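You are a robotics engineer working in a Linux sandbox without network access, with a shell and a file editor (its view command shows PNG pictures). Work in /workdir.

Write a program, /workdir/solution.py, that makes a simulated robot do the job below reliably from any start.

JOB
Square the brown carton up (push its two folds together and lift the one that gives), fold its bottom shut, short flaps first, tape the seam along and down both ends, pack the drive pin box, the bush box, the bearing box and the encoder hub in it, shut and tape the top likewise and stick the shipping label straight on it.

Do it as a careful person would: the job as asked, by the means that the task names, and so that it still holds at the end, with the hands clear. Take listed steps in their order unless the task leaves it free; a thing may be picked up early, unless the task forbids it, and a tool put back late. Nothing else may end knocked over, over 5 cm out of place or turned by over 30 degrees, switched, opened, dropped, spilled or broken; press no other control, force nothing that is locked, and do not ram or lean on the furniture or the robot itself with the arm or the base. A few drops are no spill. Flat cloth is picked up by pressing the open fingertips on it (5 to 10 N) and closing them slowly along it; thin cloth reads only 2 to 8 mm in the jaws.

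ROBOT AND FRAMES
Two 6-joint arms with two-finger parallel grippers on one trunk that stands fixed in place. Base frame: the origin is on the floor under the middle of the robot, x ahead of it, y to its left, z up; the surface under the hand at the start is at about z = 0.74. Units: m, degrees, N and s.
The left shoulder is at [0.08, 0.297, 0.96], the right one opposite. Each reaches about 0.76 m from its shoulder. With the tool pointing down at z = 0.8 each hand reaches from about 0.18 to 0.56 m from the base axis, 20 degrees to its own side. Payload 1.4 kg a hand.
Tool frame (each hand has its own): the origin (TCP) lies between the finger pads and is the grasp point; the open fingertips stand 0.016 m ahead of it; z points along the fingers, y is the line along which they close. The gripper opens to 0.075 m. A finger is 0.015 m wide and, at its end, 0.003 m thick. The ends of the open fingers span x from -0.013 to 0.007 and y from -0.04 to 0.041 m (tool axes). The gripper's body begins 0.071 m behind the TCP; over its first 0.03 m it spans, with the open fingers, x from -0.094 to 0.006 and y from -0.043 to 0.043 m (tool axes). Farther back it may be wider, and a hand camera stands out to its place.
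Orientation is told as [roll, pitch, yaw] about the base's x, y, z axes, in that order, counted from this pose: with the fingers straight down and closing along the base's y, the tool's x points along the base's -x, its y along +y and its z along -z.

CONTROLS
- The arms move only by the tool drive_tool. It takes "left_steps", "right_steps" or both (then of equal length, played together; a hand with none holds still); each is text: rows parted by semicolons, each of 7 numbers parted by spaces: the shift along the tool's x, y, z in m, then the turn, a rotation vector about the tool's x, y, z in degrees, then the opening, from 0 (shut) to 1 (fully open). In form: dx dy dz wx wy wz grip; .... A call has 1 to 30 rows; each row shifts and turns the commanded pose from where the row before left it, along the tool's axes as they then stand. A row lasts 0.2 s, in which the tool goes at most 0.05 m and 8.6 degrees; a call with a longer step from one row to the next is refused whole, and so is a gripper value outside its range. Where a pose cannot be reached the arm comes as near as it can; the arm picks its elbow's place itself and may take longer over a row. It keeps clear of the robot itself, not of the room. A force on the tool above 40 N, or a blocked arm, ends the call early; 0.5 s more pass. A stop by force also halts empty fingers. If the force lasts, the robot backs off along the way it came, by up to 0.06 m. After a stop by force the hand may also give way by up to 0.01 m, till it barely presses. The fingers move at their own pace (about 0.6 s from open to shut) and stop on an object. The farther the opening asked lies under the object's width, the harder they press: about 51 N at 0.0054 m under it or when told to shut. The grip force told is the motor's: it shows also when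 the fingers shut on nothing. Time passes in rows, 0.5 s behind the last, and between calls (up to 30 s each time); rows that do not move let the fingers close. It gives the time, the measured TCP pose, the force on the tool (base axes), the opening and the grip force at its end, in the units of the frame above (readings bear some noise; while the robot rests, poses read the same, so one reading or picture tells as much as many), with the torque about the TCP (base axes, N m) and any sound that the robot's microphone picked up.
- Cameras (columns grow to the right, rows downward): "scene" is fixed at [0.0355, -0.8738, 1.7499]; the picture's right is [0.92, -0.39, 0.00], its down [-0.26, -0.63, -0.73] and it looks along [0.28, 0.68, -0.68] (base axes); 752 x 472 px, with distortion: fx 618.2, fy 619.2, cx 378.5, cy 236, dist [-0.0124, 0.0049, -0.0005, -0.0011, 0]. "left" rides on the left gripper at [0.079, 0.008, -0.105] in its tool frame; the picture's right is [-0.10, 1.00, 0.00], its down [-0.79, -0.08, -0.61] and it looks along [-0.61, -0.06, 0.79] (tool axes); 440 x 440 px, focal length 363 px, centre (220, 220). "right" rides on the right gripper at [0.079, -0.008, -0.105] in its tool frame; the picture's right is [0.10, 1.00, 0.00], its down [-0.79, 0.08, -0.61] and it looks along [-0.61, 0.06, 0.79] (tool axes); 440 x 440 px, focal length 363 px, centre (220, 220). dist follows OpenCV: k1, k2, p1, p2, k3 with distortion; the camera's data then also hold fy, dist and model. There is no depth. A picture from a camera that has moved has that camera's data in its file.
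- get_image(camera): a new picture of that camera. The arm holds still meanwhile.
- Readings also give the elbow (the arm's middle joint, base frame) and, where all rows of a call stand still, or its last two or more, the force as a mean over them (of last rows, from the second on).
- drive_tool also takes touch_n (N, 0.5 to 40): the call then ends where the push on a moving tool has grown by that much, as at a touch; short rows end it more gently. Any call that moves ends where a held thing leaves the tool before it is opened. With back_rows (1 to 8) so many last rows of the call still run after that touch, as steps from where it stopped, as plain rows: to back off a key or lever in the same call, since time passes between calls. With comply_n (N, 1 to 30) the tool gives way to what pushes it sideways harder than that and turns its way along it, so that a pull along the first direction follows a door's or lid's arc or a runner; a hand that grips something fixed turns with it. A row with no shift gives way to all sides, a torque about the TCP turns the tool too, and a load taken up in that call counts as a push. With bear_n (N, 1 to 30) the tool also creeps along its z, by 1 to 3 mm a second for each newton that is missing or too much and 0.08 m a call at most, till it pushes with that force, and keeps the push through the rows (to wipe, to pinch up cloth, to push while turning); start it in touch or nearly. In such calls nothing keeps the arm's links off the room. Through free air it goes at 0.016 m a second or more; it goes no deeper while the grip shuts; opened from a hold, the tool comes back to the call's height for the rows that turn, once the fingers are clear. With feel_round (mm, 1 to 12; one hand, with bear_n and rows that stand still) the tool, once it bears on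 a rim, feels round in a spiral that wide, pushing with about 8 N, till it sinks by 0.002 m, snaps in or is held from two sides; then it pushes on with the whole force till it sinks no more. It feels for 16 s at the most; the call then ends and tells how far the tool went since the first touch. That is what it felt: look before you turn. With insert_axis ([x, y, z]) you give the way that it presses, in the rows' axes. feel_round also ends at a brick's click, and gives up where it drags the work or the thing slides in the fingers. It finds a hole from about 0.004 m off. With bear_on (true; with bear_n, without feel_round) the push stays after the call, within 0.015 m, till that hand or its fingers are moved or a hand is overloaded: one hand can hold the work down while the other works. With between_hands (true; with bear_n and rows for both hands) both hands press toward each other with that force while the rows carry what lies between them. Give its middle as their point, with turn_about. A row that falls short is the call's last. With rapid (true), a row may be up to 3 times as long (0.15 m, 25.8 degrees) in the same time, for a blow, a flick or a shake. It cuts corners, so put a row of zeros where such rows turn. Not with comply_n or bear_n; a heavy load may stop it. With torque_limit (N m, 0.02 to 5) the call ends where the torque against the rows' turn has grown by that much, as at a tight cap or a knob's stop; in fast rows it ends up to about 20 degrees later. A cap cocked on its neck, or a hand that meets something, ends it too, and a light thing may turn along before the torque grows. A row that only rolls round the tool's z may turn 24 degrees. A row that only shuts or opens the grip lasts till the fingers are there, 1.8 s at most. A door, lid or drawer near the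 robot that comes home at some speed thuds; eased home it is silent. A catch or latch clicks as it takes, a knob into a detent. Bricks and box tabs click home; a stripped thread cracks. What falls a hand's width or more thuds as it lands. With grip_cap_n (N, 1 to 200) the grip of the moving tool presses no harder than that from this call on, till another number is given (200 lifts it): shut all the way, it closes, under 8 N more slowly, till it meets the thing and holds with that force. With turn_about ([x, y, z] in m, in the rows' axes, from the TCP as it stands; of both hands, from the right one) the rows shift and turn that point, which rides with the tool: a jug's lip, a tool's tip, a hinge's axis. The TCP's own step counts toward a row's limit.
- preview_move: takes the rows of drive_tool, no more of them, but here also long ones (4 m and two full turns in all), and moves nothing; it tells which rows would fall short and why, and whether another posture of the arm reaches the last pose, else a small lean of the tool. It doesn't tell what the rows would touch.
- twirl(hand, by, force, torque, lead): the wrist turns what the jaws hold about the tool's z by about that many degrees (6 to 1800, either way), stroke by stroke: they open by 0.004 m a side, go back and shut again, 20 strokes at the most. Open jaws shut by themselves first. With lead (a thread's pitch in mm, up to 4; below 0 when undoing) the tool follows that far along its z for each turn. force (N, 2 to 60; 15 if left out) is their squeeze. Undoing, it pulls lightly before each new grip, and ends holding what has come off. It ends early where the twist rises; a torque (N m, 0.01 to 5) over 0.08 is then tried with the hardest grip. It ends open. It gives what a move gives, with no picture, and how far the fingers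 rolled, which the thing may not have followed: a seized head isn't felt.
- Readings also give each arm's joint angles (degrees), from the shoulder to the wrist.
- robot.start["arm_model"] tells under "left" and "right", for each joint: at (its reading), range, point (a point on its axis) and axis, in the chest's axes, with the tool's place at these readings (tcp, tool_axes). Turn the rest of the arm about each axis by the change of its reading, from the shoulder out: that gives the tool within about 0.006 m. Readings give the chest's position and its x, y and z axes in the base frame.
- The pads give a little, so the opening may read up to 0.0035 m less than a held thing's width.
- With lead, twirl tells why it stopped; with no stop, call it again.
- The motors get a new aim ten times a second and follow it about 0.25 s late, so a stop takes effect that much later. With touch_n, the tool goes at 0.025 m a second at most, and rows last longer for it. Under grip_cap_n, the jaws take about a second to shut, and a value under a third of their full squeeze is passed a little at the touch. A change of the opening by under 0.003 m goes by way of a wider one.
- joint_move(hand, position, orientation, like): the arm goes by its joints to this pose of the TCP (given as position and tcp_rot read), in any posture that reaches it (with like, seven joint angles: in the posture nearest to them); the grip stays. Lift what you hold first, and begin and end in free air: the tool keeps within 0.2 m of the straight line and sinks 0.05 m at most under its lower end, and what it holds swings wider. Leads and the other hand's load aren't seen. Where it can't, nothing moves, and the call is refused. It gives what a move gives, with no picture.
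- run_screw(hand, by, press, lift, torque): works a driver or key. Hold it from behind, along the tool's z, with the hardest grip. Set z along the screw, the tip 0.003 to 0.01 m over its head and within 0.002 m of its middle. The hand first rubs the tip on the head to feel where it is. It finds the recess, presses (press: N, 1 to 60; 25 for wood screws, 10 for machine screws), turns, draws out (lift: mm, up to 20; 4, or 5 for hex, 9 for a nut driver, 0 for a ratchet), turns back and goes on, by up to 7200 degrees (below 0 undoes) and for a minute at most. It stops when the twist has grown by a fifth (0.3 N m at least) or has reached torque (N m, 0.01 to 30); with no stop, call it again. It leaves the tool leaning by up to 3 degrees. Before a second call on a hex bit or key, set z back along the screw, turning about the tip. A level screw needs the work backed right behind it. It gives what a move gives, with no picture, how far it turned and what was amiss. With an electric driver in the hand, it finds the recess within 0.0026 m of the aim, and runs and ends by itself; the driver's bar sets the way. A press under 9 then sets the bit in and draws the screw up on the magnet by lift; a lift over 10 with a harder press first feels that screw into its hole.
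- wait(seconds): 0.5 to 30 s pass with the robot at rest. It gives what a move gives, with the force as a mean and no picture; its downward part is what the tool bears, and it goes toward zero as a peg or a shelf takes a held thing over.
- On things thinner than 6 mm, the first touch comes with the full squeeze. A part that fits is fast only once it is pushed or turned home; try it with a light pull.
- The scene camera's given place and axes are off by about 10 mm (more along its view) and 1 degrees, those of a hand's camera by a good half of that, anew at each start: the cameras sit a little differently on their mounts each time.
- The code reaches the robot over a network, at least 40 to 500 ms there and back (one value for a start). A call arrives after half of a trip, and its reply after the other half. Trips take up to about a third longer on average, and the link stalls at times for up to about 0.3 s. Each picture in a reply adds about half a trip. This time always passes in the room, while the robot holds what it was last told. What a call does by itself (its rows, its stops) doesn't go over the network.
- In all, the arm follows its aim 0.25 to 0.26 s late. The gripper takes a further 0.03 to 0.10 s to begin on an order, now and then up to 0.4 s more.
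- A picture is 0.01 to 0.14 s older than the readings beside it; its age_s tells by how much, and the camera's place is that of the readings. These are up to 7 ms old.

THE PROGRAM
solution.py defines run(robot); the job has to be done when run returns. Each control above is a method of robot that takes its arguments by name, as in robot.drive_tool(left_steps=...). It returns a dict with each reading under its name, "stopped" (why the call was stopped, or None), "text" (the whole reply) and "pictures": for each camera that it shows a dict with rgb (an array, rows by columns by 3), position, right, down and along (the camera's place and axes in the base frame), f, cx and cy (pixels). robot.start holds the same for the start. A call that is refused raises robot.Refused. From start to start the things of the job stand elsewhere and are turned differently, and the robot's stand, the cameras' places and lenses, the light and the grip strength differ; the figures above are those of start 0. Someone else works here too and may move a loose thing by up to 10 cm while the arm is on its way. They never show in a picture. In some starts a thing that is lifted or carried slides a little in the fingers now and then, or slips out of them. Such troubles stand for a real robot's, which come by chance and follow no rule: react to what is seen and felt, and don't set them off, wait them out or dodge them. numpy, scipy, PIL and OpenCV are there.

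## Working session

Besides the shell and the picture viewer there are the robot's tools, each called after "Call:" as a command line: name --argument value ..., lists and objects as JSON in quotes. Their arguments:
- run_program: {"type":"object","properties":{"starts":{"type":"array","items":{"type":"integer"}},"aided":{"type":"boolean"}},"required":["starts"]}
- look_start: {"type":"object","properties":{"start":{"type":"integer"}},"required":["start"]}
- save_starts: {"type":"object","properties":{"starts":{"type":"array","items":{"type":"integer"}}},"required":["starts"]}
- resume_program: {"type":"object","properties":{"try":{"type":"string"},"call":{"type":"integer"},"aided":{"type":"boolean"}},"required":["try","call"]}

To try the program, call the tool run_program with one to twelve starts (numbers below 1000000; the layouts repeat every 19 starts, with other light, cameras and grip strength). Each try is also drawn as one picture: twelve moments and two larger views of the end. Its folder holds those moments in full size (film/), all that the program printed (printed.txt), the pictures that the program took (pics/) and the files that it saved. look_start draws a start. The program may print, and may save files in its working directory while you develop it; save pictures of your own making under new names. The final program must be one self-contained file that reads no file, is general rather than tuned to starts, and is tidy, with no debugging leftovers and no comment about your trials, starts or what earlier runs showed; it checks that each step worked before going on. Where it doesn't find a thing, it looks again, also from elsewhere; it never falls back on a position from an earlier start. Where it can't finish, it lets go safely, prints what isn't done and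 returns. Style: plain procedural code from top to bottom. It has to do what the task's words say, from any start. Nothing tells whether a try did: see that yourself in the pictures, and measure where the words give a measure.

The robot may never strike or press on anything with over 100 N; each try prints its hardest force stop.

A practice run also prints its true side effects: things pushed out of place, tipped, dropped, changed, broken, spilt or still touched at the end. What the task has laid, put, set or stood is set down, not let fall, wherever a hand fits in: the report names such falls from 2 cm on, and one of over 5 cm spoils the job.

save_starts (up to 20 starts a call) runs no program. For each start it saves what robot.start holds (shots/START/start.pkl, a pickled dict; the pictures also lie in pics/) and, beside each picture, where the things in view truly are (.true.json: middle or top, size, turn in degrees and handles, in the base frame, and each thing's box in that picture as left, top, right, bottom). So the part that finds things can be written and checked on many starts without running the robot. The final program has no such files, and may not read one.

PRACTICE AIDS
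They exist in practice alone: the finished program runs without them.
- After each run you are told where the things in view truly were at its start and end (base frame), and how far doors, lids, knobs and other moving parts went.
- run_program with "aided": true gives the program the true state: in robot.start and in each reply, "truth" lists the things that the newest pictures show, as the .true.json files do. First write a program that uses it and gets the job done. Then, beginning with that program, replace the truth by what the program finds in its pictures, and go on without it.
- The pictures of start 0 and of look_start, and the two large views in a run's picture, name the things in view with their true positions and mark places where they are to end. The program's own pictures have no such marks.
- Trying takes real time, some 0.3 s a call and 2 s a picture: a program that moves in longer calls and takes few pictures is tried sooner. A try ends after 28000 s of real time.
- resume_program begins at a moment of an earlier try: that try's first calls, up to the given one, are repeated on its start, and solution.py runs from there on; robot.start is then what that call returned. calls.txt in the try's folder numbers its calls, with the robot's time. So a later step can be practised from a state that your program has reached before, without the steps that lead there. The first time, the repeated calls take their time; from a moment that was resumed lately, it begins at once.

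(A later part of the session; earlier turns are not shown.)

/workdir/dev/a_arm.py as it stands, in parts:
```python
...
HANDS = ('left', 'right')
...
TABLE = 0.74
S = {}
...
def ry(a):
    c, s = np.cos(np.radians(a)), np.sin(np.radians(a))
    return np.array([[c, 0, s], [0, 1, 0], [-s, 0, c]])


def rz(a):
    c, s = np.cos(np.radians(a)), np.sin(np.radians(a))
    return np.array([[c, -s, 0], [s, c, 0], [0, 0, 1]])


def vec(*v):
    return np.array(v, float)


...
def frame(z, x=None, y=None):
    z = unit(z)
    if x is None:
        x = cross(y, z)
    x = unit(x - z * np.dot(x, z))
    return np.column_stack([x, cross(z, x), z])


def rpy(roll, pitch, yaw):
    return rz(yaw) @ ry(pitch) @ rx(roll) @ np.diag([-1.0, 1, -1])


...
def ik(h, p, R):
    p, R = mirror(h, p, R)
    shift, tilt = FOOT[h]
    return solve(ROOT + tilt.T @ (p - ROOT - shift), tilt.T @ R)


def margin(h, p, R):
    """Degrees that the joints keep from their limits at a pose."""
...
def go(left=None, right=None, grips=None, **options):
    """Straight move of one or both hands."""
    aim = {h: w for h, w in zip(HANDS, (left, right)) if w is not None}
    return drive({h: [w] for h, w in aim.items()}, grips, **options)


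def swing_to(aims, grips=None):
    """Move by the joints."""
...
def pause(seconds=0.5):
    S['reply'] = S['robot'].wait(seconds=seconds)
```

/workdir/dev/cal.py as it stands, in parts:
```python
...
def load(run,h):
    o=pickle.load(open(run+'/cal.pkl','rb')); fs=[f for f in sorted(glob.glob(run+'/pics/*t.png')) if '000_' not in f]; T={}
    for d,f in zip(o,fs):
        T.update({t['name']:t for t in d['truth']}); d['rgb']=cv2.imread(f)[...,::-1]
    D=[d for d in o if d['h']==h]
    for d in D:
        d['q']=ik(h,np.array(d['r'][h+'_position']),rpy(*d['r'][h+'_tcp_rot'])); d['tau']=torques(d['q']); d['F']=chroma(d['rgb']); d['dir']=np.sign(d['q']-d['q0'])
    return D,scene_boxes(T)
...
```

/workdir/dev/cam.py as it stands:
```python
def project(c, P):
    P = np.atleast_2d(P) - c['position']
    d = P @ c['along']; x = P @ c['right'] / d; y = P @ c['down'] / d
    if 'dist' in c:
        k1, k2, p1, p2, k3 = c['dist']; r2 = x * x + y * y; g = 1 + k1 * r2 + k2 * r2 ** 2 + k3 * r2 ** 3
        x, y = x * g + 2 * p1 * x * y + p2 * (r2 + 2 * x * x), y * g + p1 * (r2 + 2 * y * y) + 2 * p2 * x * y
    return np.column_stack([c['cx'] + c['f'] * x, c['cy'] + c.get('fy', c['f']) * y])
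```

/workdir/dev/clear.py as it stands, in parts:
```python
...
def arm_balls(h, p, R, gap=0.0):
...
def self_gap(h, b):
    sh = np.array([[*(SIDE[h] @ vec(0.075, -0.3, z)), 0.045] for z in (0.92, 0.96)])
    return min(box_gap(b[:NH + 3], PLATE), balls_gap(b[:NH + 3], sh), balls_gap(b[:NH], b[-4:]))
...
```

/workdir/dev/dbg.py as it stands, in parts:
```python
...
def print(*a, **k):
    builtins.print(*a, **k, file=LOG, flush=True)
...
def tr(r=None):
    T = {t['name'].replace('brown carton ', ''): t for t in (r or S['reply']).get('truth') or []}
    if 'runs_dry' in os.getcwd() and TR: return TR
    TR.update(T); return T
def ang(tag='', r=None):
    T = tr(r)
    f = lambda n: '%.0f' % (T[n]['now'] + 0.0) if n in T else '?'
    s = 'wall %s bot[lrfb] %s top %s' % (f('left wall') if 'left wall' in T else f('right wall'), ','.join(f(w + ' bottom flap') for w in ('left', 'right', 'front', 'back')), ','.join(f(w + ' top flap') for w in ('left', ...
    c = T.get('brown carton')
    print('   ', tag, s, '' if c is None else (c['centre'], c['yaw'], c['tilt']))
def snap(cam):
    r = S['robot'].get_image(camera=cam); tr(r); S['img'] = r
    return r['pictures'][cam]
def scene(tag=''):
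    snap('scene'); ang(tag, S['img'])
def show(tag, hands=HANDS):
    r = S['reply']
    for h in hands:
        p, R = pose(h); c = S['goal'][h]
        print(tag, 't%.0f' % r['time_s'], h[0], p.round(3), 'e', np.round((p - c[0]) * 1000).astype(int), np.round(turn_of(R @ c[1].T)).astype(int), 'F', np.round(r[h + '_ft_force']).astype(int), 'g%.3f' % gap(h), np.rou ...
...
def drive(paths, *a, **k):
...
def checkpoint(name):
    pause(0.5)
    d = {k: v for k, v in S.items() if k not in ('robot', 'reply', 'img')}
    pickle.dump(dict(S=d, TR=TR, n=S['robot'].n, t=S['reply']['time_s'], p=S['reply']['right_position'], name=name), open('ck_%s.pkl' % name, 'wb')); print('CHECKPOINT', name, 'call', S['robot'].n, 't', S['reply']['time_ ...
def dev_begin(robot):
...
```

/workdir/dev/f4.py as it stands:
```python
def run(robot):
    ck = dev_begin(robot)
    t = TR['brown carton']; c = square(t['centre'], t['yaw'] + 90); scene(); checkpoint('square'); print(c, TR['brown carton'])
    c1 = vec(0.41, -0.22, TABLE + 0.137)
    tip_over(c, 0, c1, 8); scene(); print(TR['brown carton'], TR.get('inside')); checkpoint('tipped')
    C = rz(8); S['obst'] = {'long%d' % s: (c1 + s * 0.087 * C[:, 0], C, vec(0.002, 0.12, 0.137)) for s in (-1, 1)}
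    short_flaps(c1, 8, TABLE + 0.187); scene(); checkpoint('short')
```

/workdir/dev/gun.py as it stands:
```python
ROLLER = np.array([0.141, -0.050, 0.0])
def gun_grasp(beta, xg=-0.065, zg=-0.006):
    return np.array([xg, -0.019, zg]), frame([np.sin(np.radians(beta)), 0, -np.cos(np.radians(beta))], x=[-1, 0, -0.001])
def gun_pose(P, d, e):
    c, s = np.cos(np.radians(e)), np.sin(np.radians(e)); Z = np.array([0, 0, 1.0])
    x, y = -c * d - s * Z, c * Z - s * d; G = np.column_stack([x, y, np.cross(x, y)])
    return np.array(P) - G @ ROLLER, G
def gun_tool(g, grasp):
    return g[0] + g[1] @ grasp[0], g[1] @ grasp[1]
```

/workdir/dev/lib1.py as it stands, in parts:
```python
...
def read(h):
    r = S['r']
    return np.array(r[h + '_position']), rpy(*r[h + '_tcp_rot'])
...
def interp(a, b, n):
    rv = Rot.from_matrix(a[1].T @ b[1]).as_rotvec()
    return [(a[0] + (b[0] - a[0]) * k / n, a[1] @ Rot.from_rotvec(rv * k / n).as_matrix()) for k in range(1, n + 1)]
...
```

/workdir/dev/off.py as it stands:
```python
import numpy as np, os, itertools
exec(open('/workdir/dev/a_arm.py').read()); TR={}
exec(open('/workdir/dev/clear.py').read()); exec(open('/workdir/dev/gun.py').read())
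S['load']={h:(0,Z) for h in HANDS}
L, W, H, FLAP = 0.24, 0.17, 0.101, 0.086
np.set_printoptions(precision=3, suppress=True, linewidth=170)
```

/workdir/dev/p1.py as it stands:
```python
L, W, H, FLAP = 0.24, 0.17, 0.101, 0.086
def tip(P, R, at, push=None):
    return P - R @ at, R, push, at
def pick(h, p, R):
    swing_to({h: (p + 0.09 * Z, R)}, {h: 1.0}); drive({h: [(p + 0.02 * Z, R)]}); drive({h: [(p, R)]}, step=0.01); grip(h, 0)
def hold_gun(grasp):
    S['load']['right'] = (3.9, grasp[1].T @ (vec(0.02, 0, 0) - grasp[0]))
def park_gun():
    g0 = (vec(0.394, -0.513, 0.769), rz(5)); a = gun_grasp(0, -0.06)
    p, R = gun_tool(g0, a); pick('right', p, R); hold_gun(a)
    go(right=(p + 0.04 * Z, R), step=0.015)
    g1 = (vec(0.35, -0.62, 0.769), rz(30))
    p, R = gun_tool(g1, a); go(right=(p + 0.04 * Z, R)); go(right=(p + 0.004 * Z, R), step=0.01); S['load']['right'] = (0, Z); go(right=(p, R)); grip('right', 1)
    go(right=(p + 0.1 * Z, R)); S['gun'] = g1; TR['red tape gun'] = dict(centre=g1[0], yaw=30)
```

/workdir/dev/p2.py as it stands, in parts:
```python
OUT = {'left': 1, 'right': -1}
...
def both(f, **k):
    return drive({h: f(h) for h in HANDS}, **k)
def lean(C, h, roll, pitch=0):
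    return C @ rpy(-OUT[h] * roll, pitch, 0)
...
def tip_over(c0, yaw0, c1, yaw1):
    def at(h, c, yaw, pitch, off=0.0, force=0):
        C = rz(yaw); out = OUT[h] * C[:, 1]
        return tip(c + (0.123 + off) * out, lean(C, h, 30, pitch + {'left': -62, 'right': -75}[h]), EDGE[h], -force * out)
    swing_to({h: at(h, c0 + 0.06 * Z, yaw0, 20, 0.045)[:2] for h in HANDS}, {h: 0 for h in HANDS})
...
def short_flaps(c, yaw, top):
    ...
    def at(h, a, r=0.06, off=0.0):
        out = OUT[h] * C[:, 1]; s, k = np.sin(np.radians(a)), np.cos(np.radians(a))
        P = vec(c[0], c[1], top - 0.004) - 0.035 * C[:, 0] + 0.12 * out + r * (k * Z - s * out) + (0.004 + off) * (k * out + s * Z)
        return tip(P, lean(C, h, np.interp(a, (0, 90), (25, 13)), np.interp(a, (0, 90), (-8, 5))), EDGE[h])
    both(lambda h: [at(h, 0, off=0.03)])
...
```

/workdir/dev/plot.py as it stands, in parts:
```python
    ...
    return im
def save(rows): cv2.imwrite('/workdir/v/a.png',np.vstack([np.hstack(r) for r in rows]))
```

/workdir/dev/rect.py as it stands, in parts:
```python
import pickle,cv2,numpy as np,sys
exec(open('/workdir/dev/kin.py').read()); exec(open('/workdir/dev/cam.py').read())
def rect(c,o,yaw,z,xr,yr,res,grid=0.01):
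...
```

```bash
cd /workdir; cat > /tmp/top.py <<'E'
import pickle,cv2,numpy as np
exec(open('/workdir/dev/cam.py').read())
ims=[]
for s in range(19):
    c=pickle.load(open(f'/workdir/shots/{s}/start.pkl','rb'))['pictures']['scene']; res=0.0028
    xs=np.arange(0.82,0.1,-res); ys=np.arange(0.35,-0.72,-res); Yg,Xg=np.meshgrid(ys,xs)
    uv=project(c,np.column_stack([Xg.ravel(),Yg.ravel(),0*Xg.ravel()+.742])).astype(np.float32).reshape(*Xg.shape,2)
    im=cv2.remap(np.ascontiguousarray(c['rgb'][...,::-1]),uv[...,0],uv[...,1],cv2.INTER_LINEAR)
    px=lambda x,y:(int((0.35-y)/res),int((0.82-x)/res))
    cv2.rectangle(im,px(.38+.087,-.2+.122),px(.38-.087,-.2-.122),(255,255,0),1)
    for x in (.2,.3,.4,.5,.6):
        for y in np.arange(-.6,.31,.1): cv2.circle(im,px(x,y),1,(255,0,255),-1)
    cv2.putText(im,str(s),(3,15),0,.6,(0,255,255),2); ims.append(im)
ims.append(ims[0]*0)
cv2.imwrite('/workdir/v/a.png',np.vstack([np.hstack(ims[i:i+5]) for i in range(0,20,5)]))
E
OMP_NUM_THREADS=1 timeout 100 python3 /tmp/top.py
```

```text
(no output)
```

View /workdir/v/a.png

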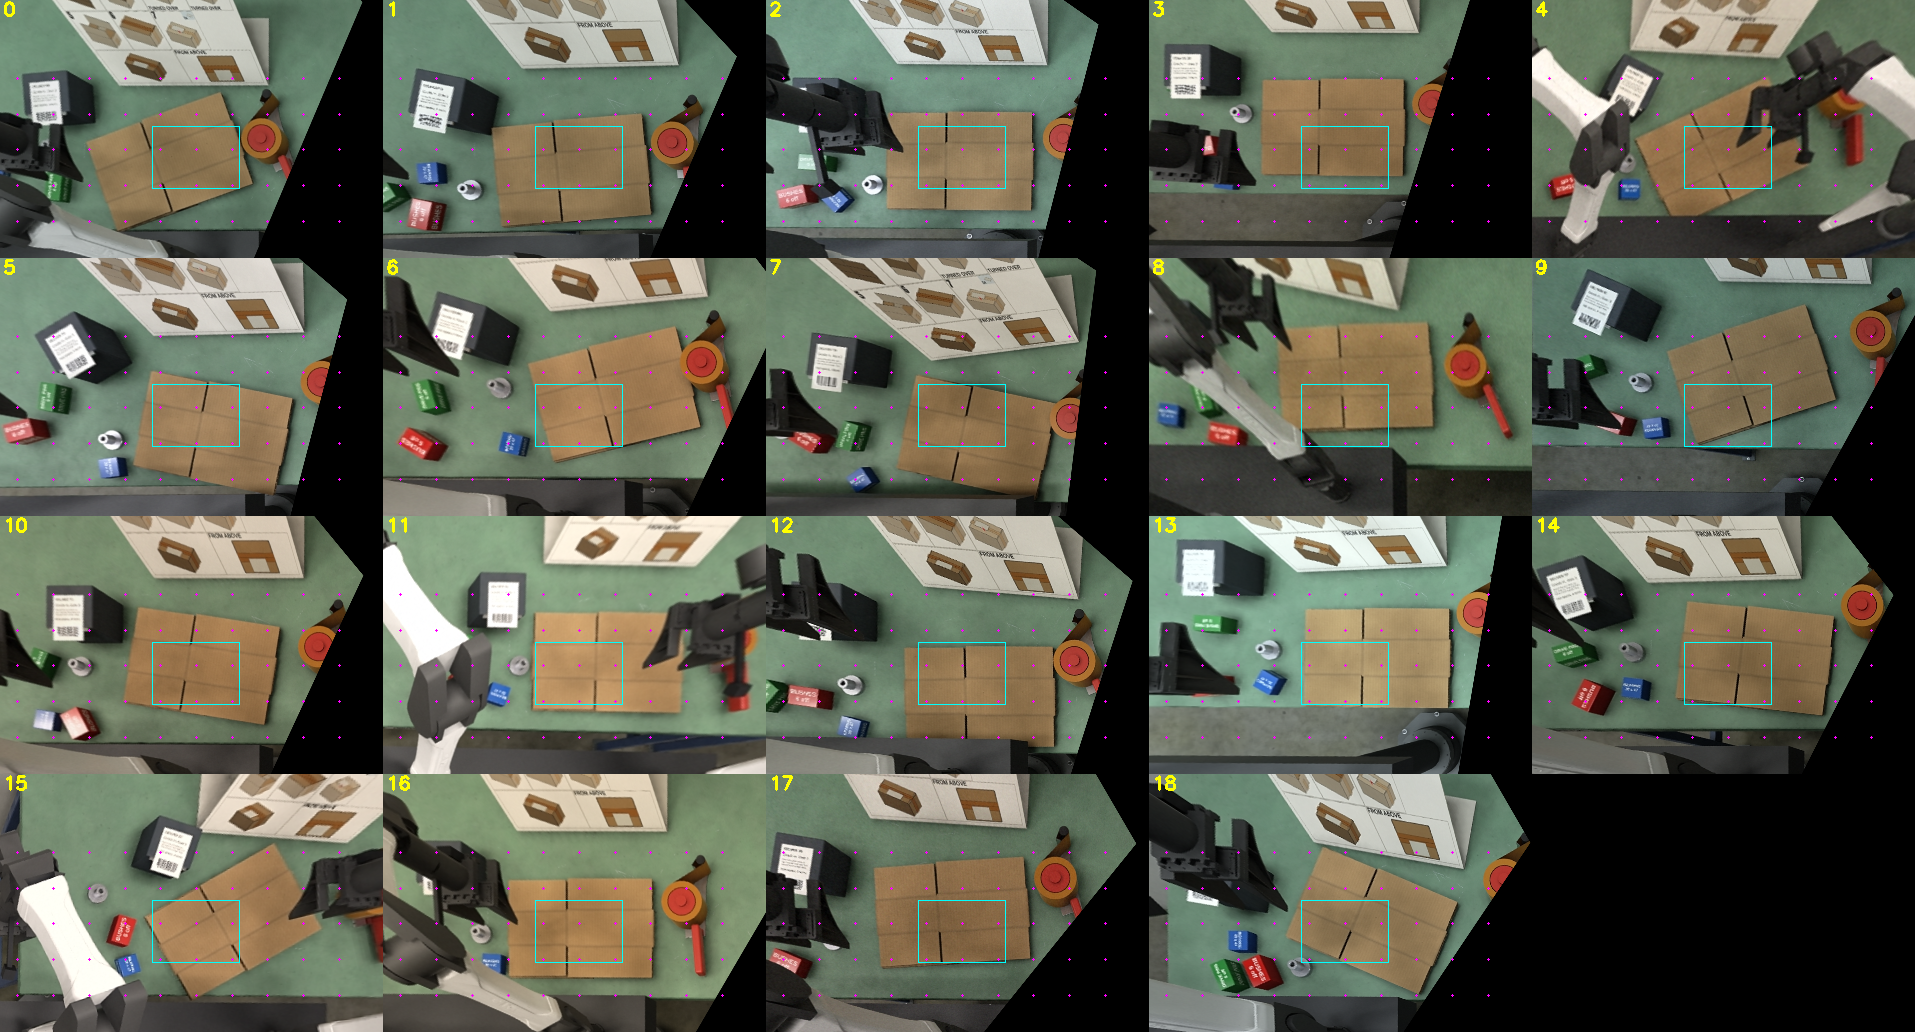

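```bash
cd /workdir
sed -i 's/c1 = vec(0.41, -0.22, TABLE + 0.137)/c1 = vec(0.37, -0.19, TABLE + 0.137)/; s/tip_over(c, 0, c1, 8)/tip_over(c, 0, c1, 0)/; s/C = rz(8)/C = rz(0)/; s/short_flaps(c1, 8/short_flaps(c1, 0/' dev/f4.py
sed -i "s/{'left': -62, 'right': -75}/{'left': -70, 'right': -80}/; s/np.interp(a, (0, 90), (-8, 5))/np.interp(a, (0, 90), (-18, 3))/; s/np.interp(a, (0, 90), (25, 13))/np.interp(a, (0, 90), (28, 15))/" dev/p2.py
./mk.sh dev/a_arm.py dev/dbg.py dev/clear.py dev/gun.py dev/p1.py dev/p2.py dev/f4.py; ./D 16 runs/022_start16/ck_parked.pkl
```

```text
dry ok t=62
HIT call 27 {'left long-1': -10, 'right long-1': -10, 'right long1': -7}
```

Call:
resume_program --try "022_start16" --call 12 --aided true

```text
start 16: the program ran to its end; ended at 78 s after 32 calls; force stops 0; side effects: none; picture: runs/025_start16/film.png
truly, at the start (base frame, m): brown carton middle [0.375, -0.115, 0.742], turned -90.0 degrees; drive pin box middle [0.316, 0.285, 0.755], turned 128.0 degrees; brown carton inside top [0.33, -0.115, 0.828], turned -90.0 degrees; bush box middle [0.241, 0.154, 0.755], turned -159.0 degrees; bearing box middle [0.274, 0.041, 0.75], turned -92.0 degrees; encoder hub middle [0.36, 0.08, 0.753], turned -90.0 degrees; shipping label middle [0.49, 0.13, 0.815], turned -90.0 degrees; brown carton front bottom flap middle [0.281, -0.115, 0.742], turned to 0.0 degrees (shut 90.0, open 0.0); brown carton left bottom flap middle [0.285, -0.08, 0.749], turned to 0.0 degrees (shut 90.0, open 0.0); brown carton left wall middle [0.375, -0.08, 0.749], turned to 2.0 degrees (shut 90.0, open 0.0); brown carton back bottom flap middle [0.281, -0.285, 0.752], turned to 0.0 degrees (shut 90.0, open 0.0); brown carton back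 wall middle [0.375, -0.285, 0.752], turned to 178.0 degrees (shut 90.0, open 0.0); brown carton left top flap middle [0.465, -0.08, 0.749], turned to 0.0 degrees (shut 90.0, open 0.0); brown carton front top flap middle [0.469, -0.115, 0.742], turned to 0.0 degrees (shut 90.0, open 0.0); label feeder middle [0.516, 0.13, 0.777], turned -90.0 degrees; brown carton right bottom flap middle [0.285, -0.32, 0.745], turned to -0.0 degrees (shut 90.0, open 0.0)
truly, at the end (base frame, m): brown carton middle [0.273, -0.19, 0.876], turned -86.0 degrees; drive pin box middle [0.316, 0.285, 0.755], turned 128.0 degrees; brown carton inside top [0.359, -0.184, 0.921], turned -86.0 degrees; bush box middle [0.241, 0.154, 0.755], turned -159.0 degrees; bearing box middle [0.274, 0.041, 0.75], turned -92.0 degrees; encoder hub middle [0.36, 0.08, 0.753], turned -90.0 degrees; shipping label middle [0.49, 0.13, 0.815], turned -90.0 degrees; brown carton left bottom flap middle [0.353, -0.109, 0.927], turned to 84.4 degrees (shut 90.0, open 0.0); brown carton right bottom flap middle [0.366, -0.268, 0.936], turned to 72.2 degrees (shut 90.0, open 0.0); brown carton left wall middle [0.352, -0.066, 0.876], turned to 87.8 degrees (shut 90.0, open 0.0); brown carton right wall middle [0.368, -0.309, 0.876], turned to 87.8 degrees (shut 90.0, open 0.0); brown carton front bottom flap middle [0.274, -0.19, 0.97], turned to 1.2 degrees (shut 90.0, open 0.0); brown carton back bottom flap middle [0.447, -0.185, 0.97], turned to -1.4 degrees (shut 90.0, open 0.0); brown carton left top flap middle [0.352, -0.066, 0.787], turned to 0.0 degrees (shut 90.0, open 0.0); brown carton right top flap middle [0.368, -0.309, 0.787], turned to -0.3 degrees (shut 90.0, open 0.0); brown carton back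 wall middle [0.446, -0.185, 0.876], turned to 92.2 degrees (shut 90.0, open 0.0)
truly, parts that move: brown carton front bottom flap turns from 90 (shut) to 0 (open) degrees: 0 at the start, -7.6 to 1.3 on the way, 1.2 at the end; brown carton left bottom flap turns from 90 (shut) to 0 (open) degrees: 0 at the start, 0 to 134.4 on the way, 84.4 at the end; brown carton left wall turns from 90 (shut) to 0 (open) degrees: 2 at the start, 2 to 135 on the way, 87.8 at the end; brown carton back bottom flap turns from 90 (shut) to 0 (open) degrees: 0 at the start, -8.9 to 0 on the way, -1.4 at the end; brown carton back wall turns from 90 (shut) to 0 (open) degrees: 178 at the start, 45 to 178 on the way, 92.2 at the end; brown carton left top flap turns from 90 (shut) to 0 (open) degrees: 0 at the start, 0 to 0 on the way, 0 at the end; brown carton front top flap turns from 90 (shut) to 0 (open) degrees: 0 at the start, 0 to 2.3 on the way, 0.3 at the end; brown carton right bottom flap turns from 90 (shut) to 0 (open) degrees: -0 at the start, -0 to 139 on the way, 72.2 at the end
```

```bash
cd /workdir; ./L 190; ./M 4 1 1,4p
```

```text
RESUME ../022_start16/ck_parked.pkl 0.04 16.2
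    pop wall 10 bot[lrfb] 0,0,0,0 top 0,?,?,? ([0.38, -0.15, 0.742], -90.0, 0)
    0.403 0.402 wall 16 bot[lrfb] 0,0,0,0 top 0,?,?,0 ([0.381, -0.149, 0.756], -89.0, 7)
    0.166 wall 135 bot[lrfb] 0,0,0,0 top 0,?,?,0 ([0.376, -0.217, 0.825], -90.0, 44)
     wall 75 bot[lrfb] 0,0,1,0 top 0,0,?,0 ([0.379, -0.223, 0.742], -89.0, 1)
CHECKPOINT square call 25 t 44.8
[ 0.375 -0.232  0.829] {'name': 'brown carton', 'centre': [0.379, -0.223, 0.742], 'size': [0.24, 0.101, 0.004], 'yaw': -89.0, 'tilt': 1, 'foot_top_z': [0.74, 0.745]}
    clamped 0.240 wall 76 bot[lrfb] 0,0,1,0 top 0,0,?,0 ([0.387, -0.214, 0.744], -91.0, 1)
    turned 0.241 wall 85 bot[lrfb] 0,0,1,0 top 0,0,?,0 ([0.283, -0.185, 0.928], -87.0, 104)
     wall 80 bot[lrfb] 0,0,1,0 top 0,-0,1,? ([0.268, -0.178, 0.876], -86.0, 90)
{'name': 'brown carton', 'centre': [0.268, -0.178, 0.876], 'size': [0.24, 0.101, 0.004], 'yaw': -86.0, 'tilt': 90, 'foot_top_z': [0.826, 0.927]} {'name': 'brown carton inside', 'top': [0.337
CHECKPOINT tipped call 33 t 62.8
    a30 wall 80 bot[lrfb] 20,19,-1,-1 top 0,-0,0,? ([0.272, -0.184, 0.876], -86.0, 90)
 t66 l [ 0.333 -0.081  0.99 ] e [2 7 0] [ 1 -1  0] F [0 7 1] g0.000 [49 27 72 55 83 47]
 t66 r [ 0.331 -0.301  0.988] e [ 0 -9 -2] [-2 -1  1] F [-2 -5  2] g0.000 [-13   1 103  68  66 -14]
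    a60 wall 80 bot[lrfb] 47,51,-8,-9 top 0,-0,0,? ([0.271, -0.184, 0.876], -86.0, 90)
 t68 l [ 0.333 -0.102  0.974] e [ 1 10  3] [ 1 -1 -1] F [-1  9  8] g0.000 [50 40 53 68 82 49]
 t68 r [ 0.334 -0.276  0.971] e [ 2 -8  1] [-2 -2  2] F [-2 -7  9] g0.000 [ -5   4 103  67  72  -6]
    a90 wall 88 bot[lrfb] 86,86,-2,-1 top 0,-0,2,? ([0.269, -0.188, 0.876], -87.0, 90)
 t70 l [ 0.339 -0.116  0.944] e [5 7 2] [ 1 -2  0] F [-1  8  4] g0.000 [50 56 31 81 80 50]
 t70 r [ 0.329 -0.26   0.943] e [-5 -3  2] [-1  0  0] F [-2 -3  6] g0.000 [ -1  11 102  68  75   0]
    a120 wall 88 bot[lrfb] 120,118,-2,-2 top 0,-0,2,? ([0.268, -0.188, 0.876], -87.0, 90)
 t71 l [ 0.334 -0.117  0.911] e [0 0 0] [0 0 0] F [ 3 -3  2] g0.000 [50 52 47 70 78 50]
 t71 r [ 0.327 -0.264  0.916] e [-7 -1  4] [ 0  1 -1] F [-1  1  5] g0.000 [ -1  13 107  63  75   0]
    a145 wall 88 bot[lrfb] 134,139,1,-2 top 0,-0,2,? ([0.269, -0.188, 0.876], -87.0, 90)
 t73 l [ 0.329 -0.108  0.897] e [-4 -8  6] [-2  2  1] F [ 3 -5  6] g0.000 [49 47 59 62 76 50]
 t73 r [ 0.328 -0.274  0.896] e [-6  6  5] [ 1  2 -1] F [-1  3  4] g0.000 [ -4  15 109  59  74  -2]
     wall 88 bot[lrfb] 84,72,1,-1 top 0,-0,0,? ([0.273, -0.19, 0.876], -86.0, 90)
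     wall 88 bot[lrfb] 84,72,1,-1 top 0,-0,?,? ([0.273, -0.19, 0.876], -86.0, 90)
CHECKPOINT short call 44 t 78.2
```

View /workdir/v/a.png

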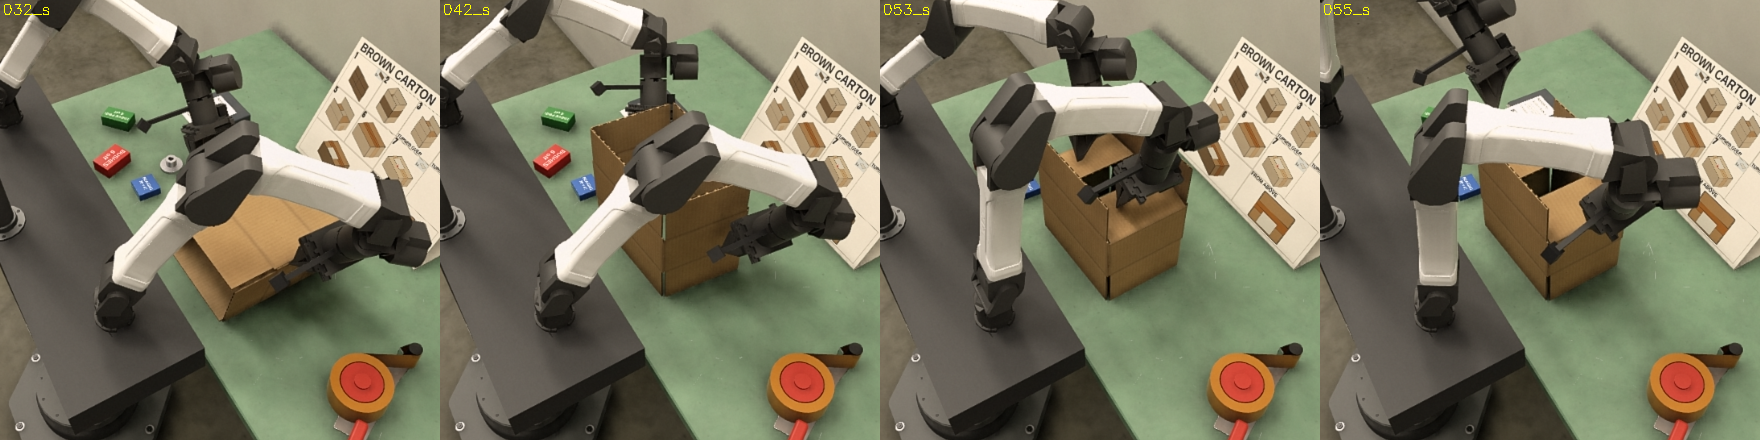

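```bash
cd /workdir
cat > /tmp/s1.py <<'E'
exec(open('/workdir/dev/off.py').read())
import sys
def G(beta):
    b=gun_grasp(beta,-0.055); return (b[0],b[1]@rz(180))
b=G(20)
print('e from -10 to 140 step 10;  start-low, start-top, mid, end-top, end-low')
for top in (.927,.841):
  for x,y,yaw in ((.36,-.19,4),(.36,-.19,20),(.40,-.22,0),(.42,-.22,0),(.40,-.22,15),(.40,-.22,30),(.40,-.27,15)):
    d=rz(90+yaw)[:,0]; o=vec(x,y,top); out=[]
    for s,z in ((-.136,-.05),(-.13,.01),(0,.012),(.13,.01),(.136,-.05)):
        t=''
        for e in range(-10,141,10):
            p,R=gun_tool(gun_pose(o+s*d+z*Z,d,e),b); m=margin('right',p,R)
            t+='.' if m<2 else 'x' if self_gap('right',arm_balls('right',p,R,.02))<.005 else '#'
        out.append(t)
    print(top,'%.2f %.2f %2d'%(x,y,yaw),' '.join(out))
E
OMP_NUM_THREADS=1 timeout 200 python3 /tmp/s1.py
```

```text
e from -10 to 140 step 10;  start-low, start-top, mid, end-top, end-low
0.927 0.36 -0.19  4 ..############## .############### ..############## ....############ ....############
0.927 0.36 -0.19 20 ..############## .############### .############### ..############## ..##############
0.927 0.40 -0.22  0 ..############## .############### .############### ..############## ..##############
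0.927 0.42 -0.22  0 ..############## .############### ################ ..############## ..##############
0.927 0.40 -0.22 15 ..############## .############### .############### x############### .x##############
0.927 0.40 -0.22 30 ...############# ..############## .############### .############### .x##############
0.927 0.40 -0.27 15 ...############# ..############## .############### .############### .x##############
0.841 0.36 -0.19  4 ..############## ..############## ..############## ...############# ...###########..
0.841 0.36 -0.19 20 ....############ ...############# .x############## ..x############# ..xxx###########
0.841 0.40 -0.22  0 ...############# ..############## .############### ..############## ..##############
0.841 0.42 -0.22  0 ...############# ..############## .############### ..############## ..##############
0.841 0.40 -0.22 15 ....############ ...############# .x############## .x############## .xxx############
0.841 0.40 -0.22 30 ....############ ...############# ..############## .xx############# .xxx############
0.841 0.40 -0.27 15 ....############ ...############# ..############## .x############## .xxx############
```

```bash
cd /workdir; cat >> dev/p2.py <<'E'
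def sideways(C, tilt, dip=50):
    return C @ ry(-tilt) @ frame(vec(0, -np.cos(np.radians(dip)), -np.sin(np.radians(dip))), y=X)
def long_flaps(c, yaw, top):
    C = rz(yaw); n = C[:, 0]
    def at(h, a, r=0.062, off=0.0, force=0):
        out = -OUT[h] * n; s, k = np.sin(np.radians(a)), np.cos(np.radians(a)); normal = k * out + s * Z
        P = vec(c[0], c[1], top - 0.002) + (0.055 if h == 'left' else 0.02) * C[:, 1] + 0.085 * out + r * (k * Z - s * out) + (0.004 + off) * normal
        if h == 'left':
            return tip(P, sideways(C, 20), vec(0.004, 0.003, 0.016), -force * normal)
        return tip(P, lean(C, h, 35, np.interp(a, (0, 60), (-12, -12))), vec(0.006, 0, 0.016), -force * normal)
    lift = lambda w, dz: (w[0] + dz * Z, w[1])
    swing_to({h: lift(at(h, 0, off=0.03), 0.045) for h in HANDS}); both(lambda h: [at(h, 0, off=0.025)]); scene()
    for a0 in (0, 30, 60):
        both(lambda h: [at(h, a, force=min(6, a / 9) + (a > 85) * 2) for a in np.linspace(a0, a0 + 30, 4)], step=0.012); ang('a%d' % (a0 + 30)); show('')
    w = at('left', 90); P = w[0] + w[1] @ w[3]; g = 0.045; near = vec(0.004, 0.003 - g / 2, 0.016)
    go(left=tip(P, w[1], near, -8 * Z), grips={'left': g / 0.075}, step=0.008, hold=2); ang()
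    go(left=tip(P + g / 2 * n, sideways(C, 0), vec(0.004, 0, 0.016), -15 * Z), step=0.006, swing=3); ang(); show('')
    drive({'right': [at('right', 90, off=0.03), at('right', 90, off=0.07)]}); scene()
E
cat > dev/f5.py <<'E'
def take_gun():
    b = gun_grasp(20, -0.055); b = (b[0], b[1] @ rz(180)); S['b'] = b
    p, R = gun_tool(S['gun'], b); swing_to({'right': (vec(0.36, -0.45, 1.02), rpy(20, -20, 0))}); swing_to({'right': (p + 0.2 * Z, R)}); pick('right', p, R); hold_gun(b)
    go(right=(p + 0.04 * Z, R), step=0.015); go(right=(p + 0.2 * Z, R))
def run(robot):
    ck = dev_begin(robot); c = vec(0.36, -0.1875, 0); yaw = 3; top = TABLE + 0.188; C = rz(yaw); S['obst'] = {}
    if ck == 'short':
        long_flaps(c, yaw, top); checkpoint('long'); take_gun()
    b = S['b']; d = C[:, 1]; at = b[1].T @ (ROLLER - b[0])
    Wp = lambda s, z, e, F=None: (*gun_tool(gun_pose(vec(c[0], c[1], top) + s * d + z * Z, d, e), b), F, at)
    if ck == 'short':
        swing_to({'right': Wp(-0.22, -0.03, 80)[:2]}); go(right=Wp(-0.16, -0.05, 80)); scene(); snap('right'); checkpoint('ready')
    go(right=Wp(-0.136, -0.05, 80, 6 * d), step=0.006); pause(1); scene(); show('press')
    go(right=Wp(-0.136, 0, 80, 6 * d + Z), step=0.005); scene()
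    drive({'right': [Wp(-0.124 - 0.012 * np.cos(a), 0.012 * np.sin(a), 80, 6 * (np.cos(a) * d - np.sin(a) * Z)) for a in np.linspace(0, np.pi / 2, 5)]}, step=0.005)
    go(right=Wp(-0.03, 0.014, 70, -8 * Z + d), step=0.006); scene(); show('top'); snap('right'); print(list(tr()))
E
./mk.sh dev/a_arm.py dev/dbg.py dev/clear.py dev/gun.py dev/p1.py dev/p2.py dev/f5.py; ./D 16 runs/025_start16/ck_short.pkl
```

```text
dry ok t=60
```

Call:
resume_program --try "025_start16" --call 44 --aided true

```text
start 16: the program ran to its end; ended at 142 s after 33 calls; force stops 1, the hardest at 42 N; side effects: spares carton front bottom is still touched; picture: runs/026_start16/film.png
truly, at the start (base frame, m): brown carton middle [0.375, -0.115, 0.742], turned -90.0 degrees; drive pin box middle [0.316, 0.285, 0.755], turned 128.0 degrees; brown carton inside top [0.33, -0.115, 0.828], turned -90.0 degrees; bush box middle [0.241, 0.154, 0.755], turned -159.0 degrees; bearing box middle [0.274, 0.041, 0.75], turned -92.0 degrees; encoder hub middle [0.36, 0.08, 0.753], turned -90.0 degrees; shipping label middle [0.49, 0.13, 0.815], turned -90.0 degrees; brown carton front bottom flap middle [0.281, -0.115, 0.742], turned to 0.0 degrees (shut 90.0, open 0.0); brown carton left bottom flap middle [0.285, -0.08, 0.749], turned to 0.0 degrees (shut 90.0, open 0.0); brown carton left wall middle [0.375, -0.08, 0.749], turned to 2.0 degrees (shut 90.0, open 0.0); brown carton back bottom flap middle [0.281, -0.285, 0.752], turned to 0.0 degrees (shut 90.0, open 0.0); brown carton back wall middle [0.375, -0.285, 0.752], turned to 178.0 degrees (shut 90.0, open 0.0); brown carton left top flap middle [0.465, -0.08, 0.749], turned to 0.0 degrees (shut 90.0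, open 0.0); brown carton front top flap middle [0.469, -0.115, 0.742], turned to 0.0 degrees (shut 90.0, open 0.0); label feeder middle [0.516, 0.13, 0.777], turned -90.0 degrees; brown carton right bottom flap middle [0.285, -0.32, 0.745], turned to -0.0 degrees (shut 90.0, open 0.0)
truly, at the end (base frame, m): brown carton middle [0.392, -0.157, 0.877], turned -112.0 degrees; drive pin box middle [0.316, 0.285, 0.755], turned 128.0 degrees; brown carton inside top [0.472, -0.191, 0.921], turned -112.0 degrees; bush box middle [0.241, 0.154, 0.755], turned -159.0 degrees; bearing box middle [0.274, 0.041, 0.75], turned -92.0 degrees; encoder hub middle [0.36, 0.08, 0.753], turned -90.0 degrees; shipping label middle [0.49, 0.13, 0.815], turned -90.0 degrees; brown carton front bottom flap middle [0.393, -0.158, 0.971], turned to 1.1 degrees (shut 90.0, open 0.0); brown carton front top flap middle [0.39, -0.157, 0.783], turned to -1.1 degrees (shut 90.0, open 0.0); brown carton left bottom flap middle [0.501, -0.118, 0.938], turned to 69.5 degrees (shut 90.0, open 0.0); brown carton left wall middle [0.517, -0.081, 0.876], turned to 88.0 degrees (shut 90.0, open 0.0); brown carton right bottom flap middle [0.441, -0.269, 0.937], turned to 71.8 degrees (shut 90.0, open 0.0); brown carton left top flap middle [0.517, -0.08, 0.787], turned to -1.2 degrees (shut 90.0, open 0.0); brown carton right wall middle [0.424, -0.306, 0.876], turned to 88.0 degrees (shut 90.0, open 0.0); brown carton back bottom flap middle [0.55, -0.229, 0.97], turned to 0.4 degrees (shut 90.0, open 0.0); brown carton back wall middle [0.55, -0.229, 0.876], turned to 92.0 degrees (shut 90.0, open 0.0)
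truly, parts that move: brown carton front bottom flap turns from 90 (shut) to 0 (open) degrees: 0 at the start, -7.6 to 7.6 on the way, 1.1 at the end; brown carton left bottom flap turns from 90 (shut) to 0 (open) degrees: 0 at the start, 0 to 134.4 on the way, 69.5 at the end; brown carton left wall turns from 90 (shut) to 0 (open) degrees: 2 at the start, 2 to 135 on the way, 88 at the end; brown carton back bottom flap turns from 90 (shut) to 0 (open) degrees: 0 at the start, -8.9 to 7.1 on the way, 0.4 at the end; brown carton back wall turns from 90 (shut) to 0 (open) degrees: 178 at the start, 45 to 178 on the way, 92 at the end; brown carton left top flap turns from 90 (shut) to 0 (open) degrees: 0 at the start, -1.3 to 0 on the way, -1.2 at the end; brown carton front top flap turns from 90 (shut) to 0 (open) degrees: 0 at the start, -10.2 to 0.3 on the way, -1.1 at the end; brown carton right bottom flap turns from 90 (shut) to 0 (open) degrees: -0 at the start, -0 to 139 on the way, 71.8 at the end
```

```bash
cd /workdir; ./L 190; ./M 4 1 1,8p
```

```text
RESUME ../025_start16/ck_short.pkl 0.0 78.2
     wall 87 bot[lrfb] 74,72,-1,-1 top ?,?,0,2 ([0.262, -0.2, 0.876], -81.0, 90)
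    a30 wall 90 bot[lrfb] 69,72,7,7 top ?,?,0,2 ([0.272, -0.196, 0.876], -86.0, 90)
 t86 l [ 0.269 -0.13   0.992] e [-22  -2  -3] [-1  5 -1] F [-13   3   8] g0.000 [ 66  15  92  27  86 -27]
 t86 r [ 0.449 -0.176  1.   ] e [29 -2  4] [ 0 -8  0] F [12 -2  8] g0.000 [ 4 18 84 55 55  2]
    a60 wall 90 bot[lrfb] 70,72,7,7 top ?,?,-10,14 ([0.289, -0.192, 0.875], -87.0, 90)
 t88 l [ 0.288 -0.131  0.975] e [-27  -4   2] [-1  6 -2] F [-19   2  15] g0.000 [ 63  17  93  24  84 -29]
 t88 r [ 0.47  -0.176  0.995] e [74 -1 20] [  0 -21   0] F [20 -1 18] g0.000 [ 4 13 95 39 57  2]
    a90 wall 90 bot[lrfb] 70,72,7,7 top -0,?,-8,? ([0.291, -0.186, 0.876], -89.0, 91)
 t90 l [ 0.291 -0.129  0.943] e [-35  -2   0] [ 0  7 -4] F [-21   2  28] g0.000 [ 62  19  97  20  82 -30]
 t90 r [ 0.479 -0.174  0.984] e [93  1 40] [  1 -26  -1] F [15 -4 36] g0.000 [  4  11 103  26  57   4]
  >> call 51 stopped in row 2 (right hand): the arm was blocked (hand on something outside); the commanded pose is now the measured one
     wall 90 bot[lrfb] 70,72,7,6 top -1,?,-1,? ([0.301, -0.177, 0.877], -95.0, 91)
     wall 90 bot[lrfb] 70,72,8,7 top -1,?,-5,? ([0.343, -0.166, 0.876], -104.0, 91)
 t94 l [ 0.321 -0.113  0.938] e [-36  13  -7] [ 3  5 -6] F [-21   6  19] g0.042 [ 52  31  78  42  64 -33]
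 t94 r [ 0.53  -0.192  1.011] e [144 -17  67] [ -4 -41  -5] F [ 9 -3  4] g0.000 [  4  10 103  14  62   2]
     wall 88 bot[lrfb] 70,72,1,0 top -1,?,-2,? ([0.391, -0.158, 0.876], -112.0, 90)
CHECKPOINT long call 55 t 97.1
  >> call 59 stopped in row 2 (right hand): the force on the tool passed its limit at 42 N (the readings are from after the stop); the commanded pose is now the measured one
     wall 88 bot[lrfb] 70,72,1,0 top -1,1,-1,? ([0.392, -0.157, 0.877], -112.0, 90)
CHECKPOINT ready call 68 t 125.4
     wall 88 bot[lrfb] 70,72,1,0 top -1,?,-1,? ([0.392, -0.157, 0.877], -112.0, 90)
press t130 l [ 0.347 -0.092  0.918] e [-10  33 -27] [9 3 2] F [0 1 0] g0.044 [ 51  32  78  42  72 -30]
press t130 r [ 0.377 -0.285  1.083] e [ 4 35  7] [ 9 -2  6] F [1 0 1] g0.000 [ -2 -41 135  11  79  -4]
     wall 88 bot[lrfb] 70,72,1,0 top -1,?,-1,? ([0.392, -0.157, 0.877], -112.0, 90)
     wall 88 bot[lrfb] 70,72,1,0 top -1,?,-1,? ([0.392, -0.157, 0.877], -112.0, 90)
top t141 l [ 0.347 -0.092  0.918] e [-10  33 -27] [9 3 2] F [0 0 0] g0.044 [ 51  32  78  42  72 -30]
top t141 r [ 0.362 -0.164  1.117] e [ -3  16 -20] [2 4 3] F [ 0 -2 -1] g0.000 [ 42 -25 115  29 128   3]
['brown carton', 'drive pin box', 'inside', 'bush box', 'bearing box', 'encoder hub', 'shipping label', 'front bottom flap', 'front top flap', 'left bottom flap', 'left wall', 'right bottom 
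```

View /workdir/v/a.png

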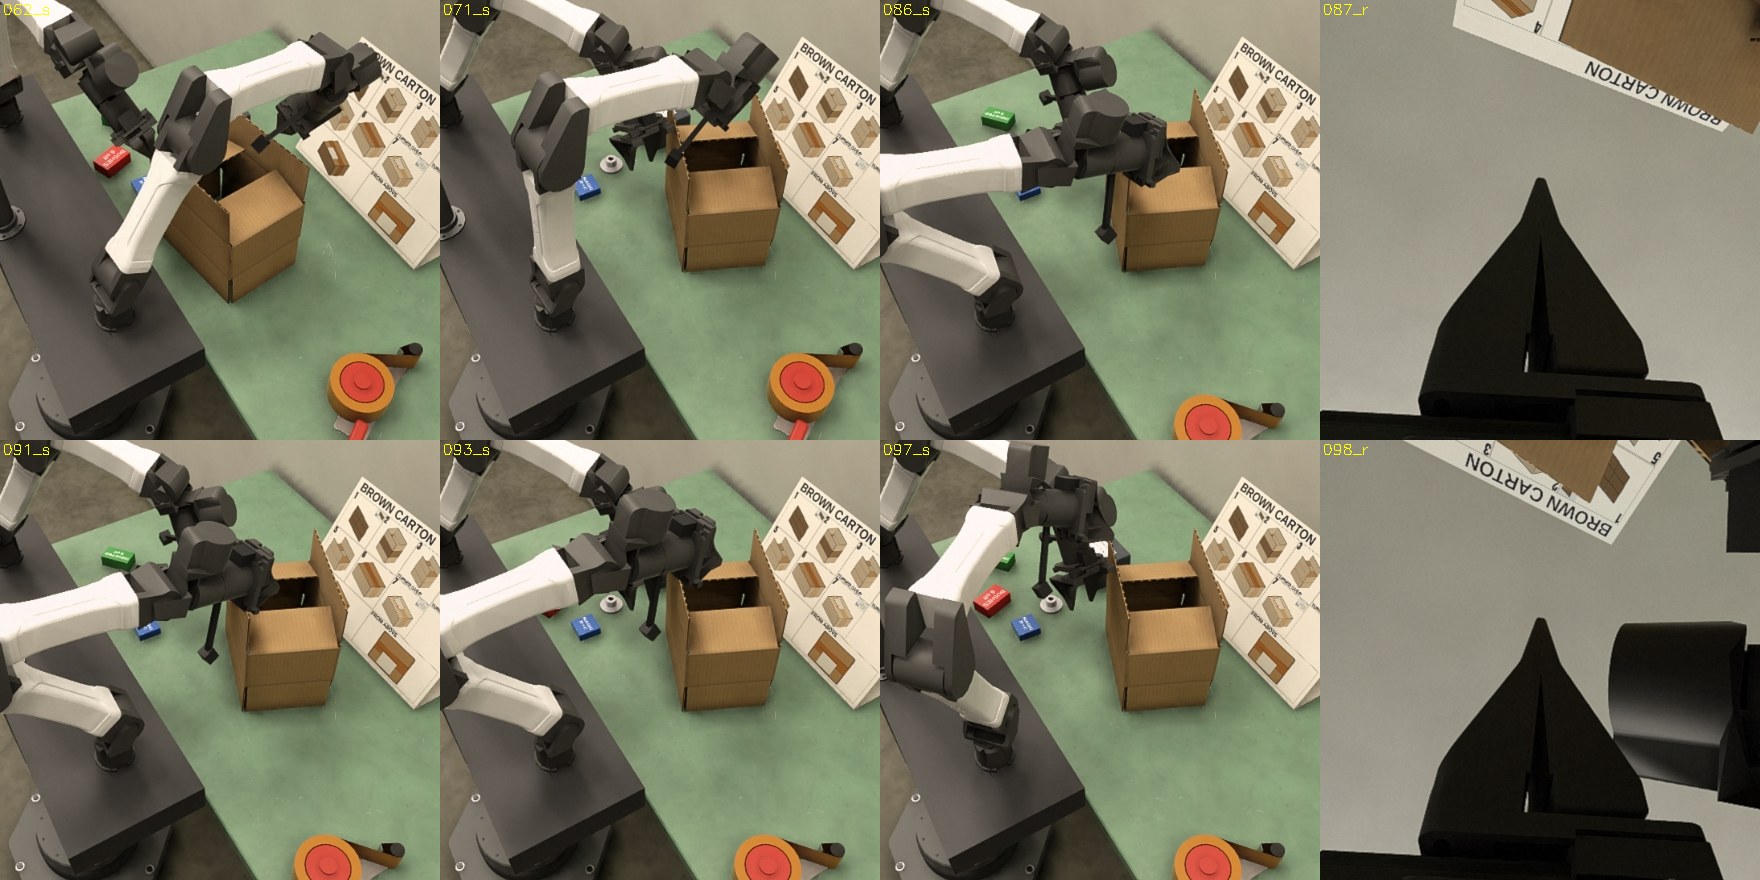

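```bash
cd /workdir
sed -n 54,63p runs/026_start16/calls.txt | cut -c1-260; ls runs/026_start16/film runs/026_start16/pics | tr '\n' ' '
```

```text
54 95.9 s get_image
55 97.1 s wait
56 99.6 s drive_tool
57 105.2 s drive_tool
58 107.0 s drive_tool
59 108.8 s drive_tool
60 113.1 s drive_tool
61 114.5 s drive_tool
62 116.0 s drive_tool
63 117.7 s drive_tool
runs/026_start16/film: 00_15s.png 01_27s.png 02_40s.png 03_58s.png 04_70s.png 05_81s.png 06_96s.png 07_105s.png 08_123s.png 09_130s.png 10_141s.png 11_142s.png  runs/026_start16/pics: 062_scene.json 062_scene.png 071_scene.json 071_scene.png 086_scene.json 086_scene.png 087_right.json 087_right.png 091_scene.json 091_scene.png 093_scene.json 093_scene.png 097_scene.json 097_scene.png 098_right.json 098_right.png 
```

```bash
cd /workdir; python3 -c "
import cv2,numpy as np
a=[cv2.imread('runs/026_start16/film/'+f) for f in ('07_105s.png','08_123s.png')]; print(a[0].shape); cv2.imwrite('v/a.png',np.hstack(a))"
cat > /tmp/s2.py <<'E'
exec(open('/workdir/dev/off.py').read())
b=gun_grasp(20,-0.055); b=(b[0],b[1]@rz(180))
for g in ((vec(.35,-.62,.769),rz(30)),(vec(.36,-.53,.769),rz(38))):
    p,R=gun_tool(g,b)
    for dz in (.2,.09,.02,0): print(ik('right',p+dz*Z,R))
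E
python3 /tmp/s2.py
```

```text
(400, 640, 3)
[-68.543  42.867  56.629  84.52   72.042  81.041]
[-68.992  46.171  76.204  61.786  72.074  80.57 ]
[-69.28   52.881  81.101  50.27   72.095  80.268]
[-69.362  55.288  81.634  47.358  72.101  80.182]
[-61.244  27.958  80.702  75.829  71.944  80.299]
[-61.721  34.393  96.785  53.466  71.982  79.799]
[-62.027  42.633 101.233  40.877  72.007  79.478]
[-62.115  45.466 101.725  37.58   72.014  79.386]
```

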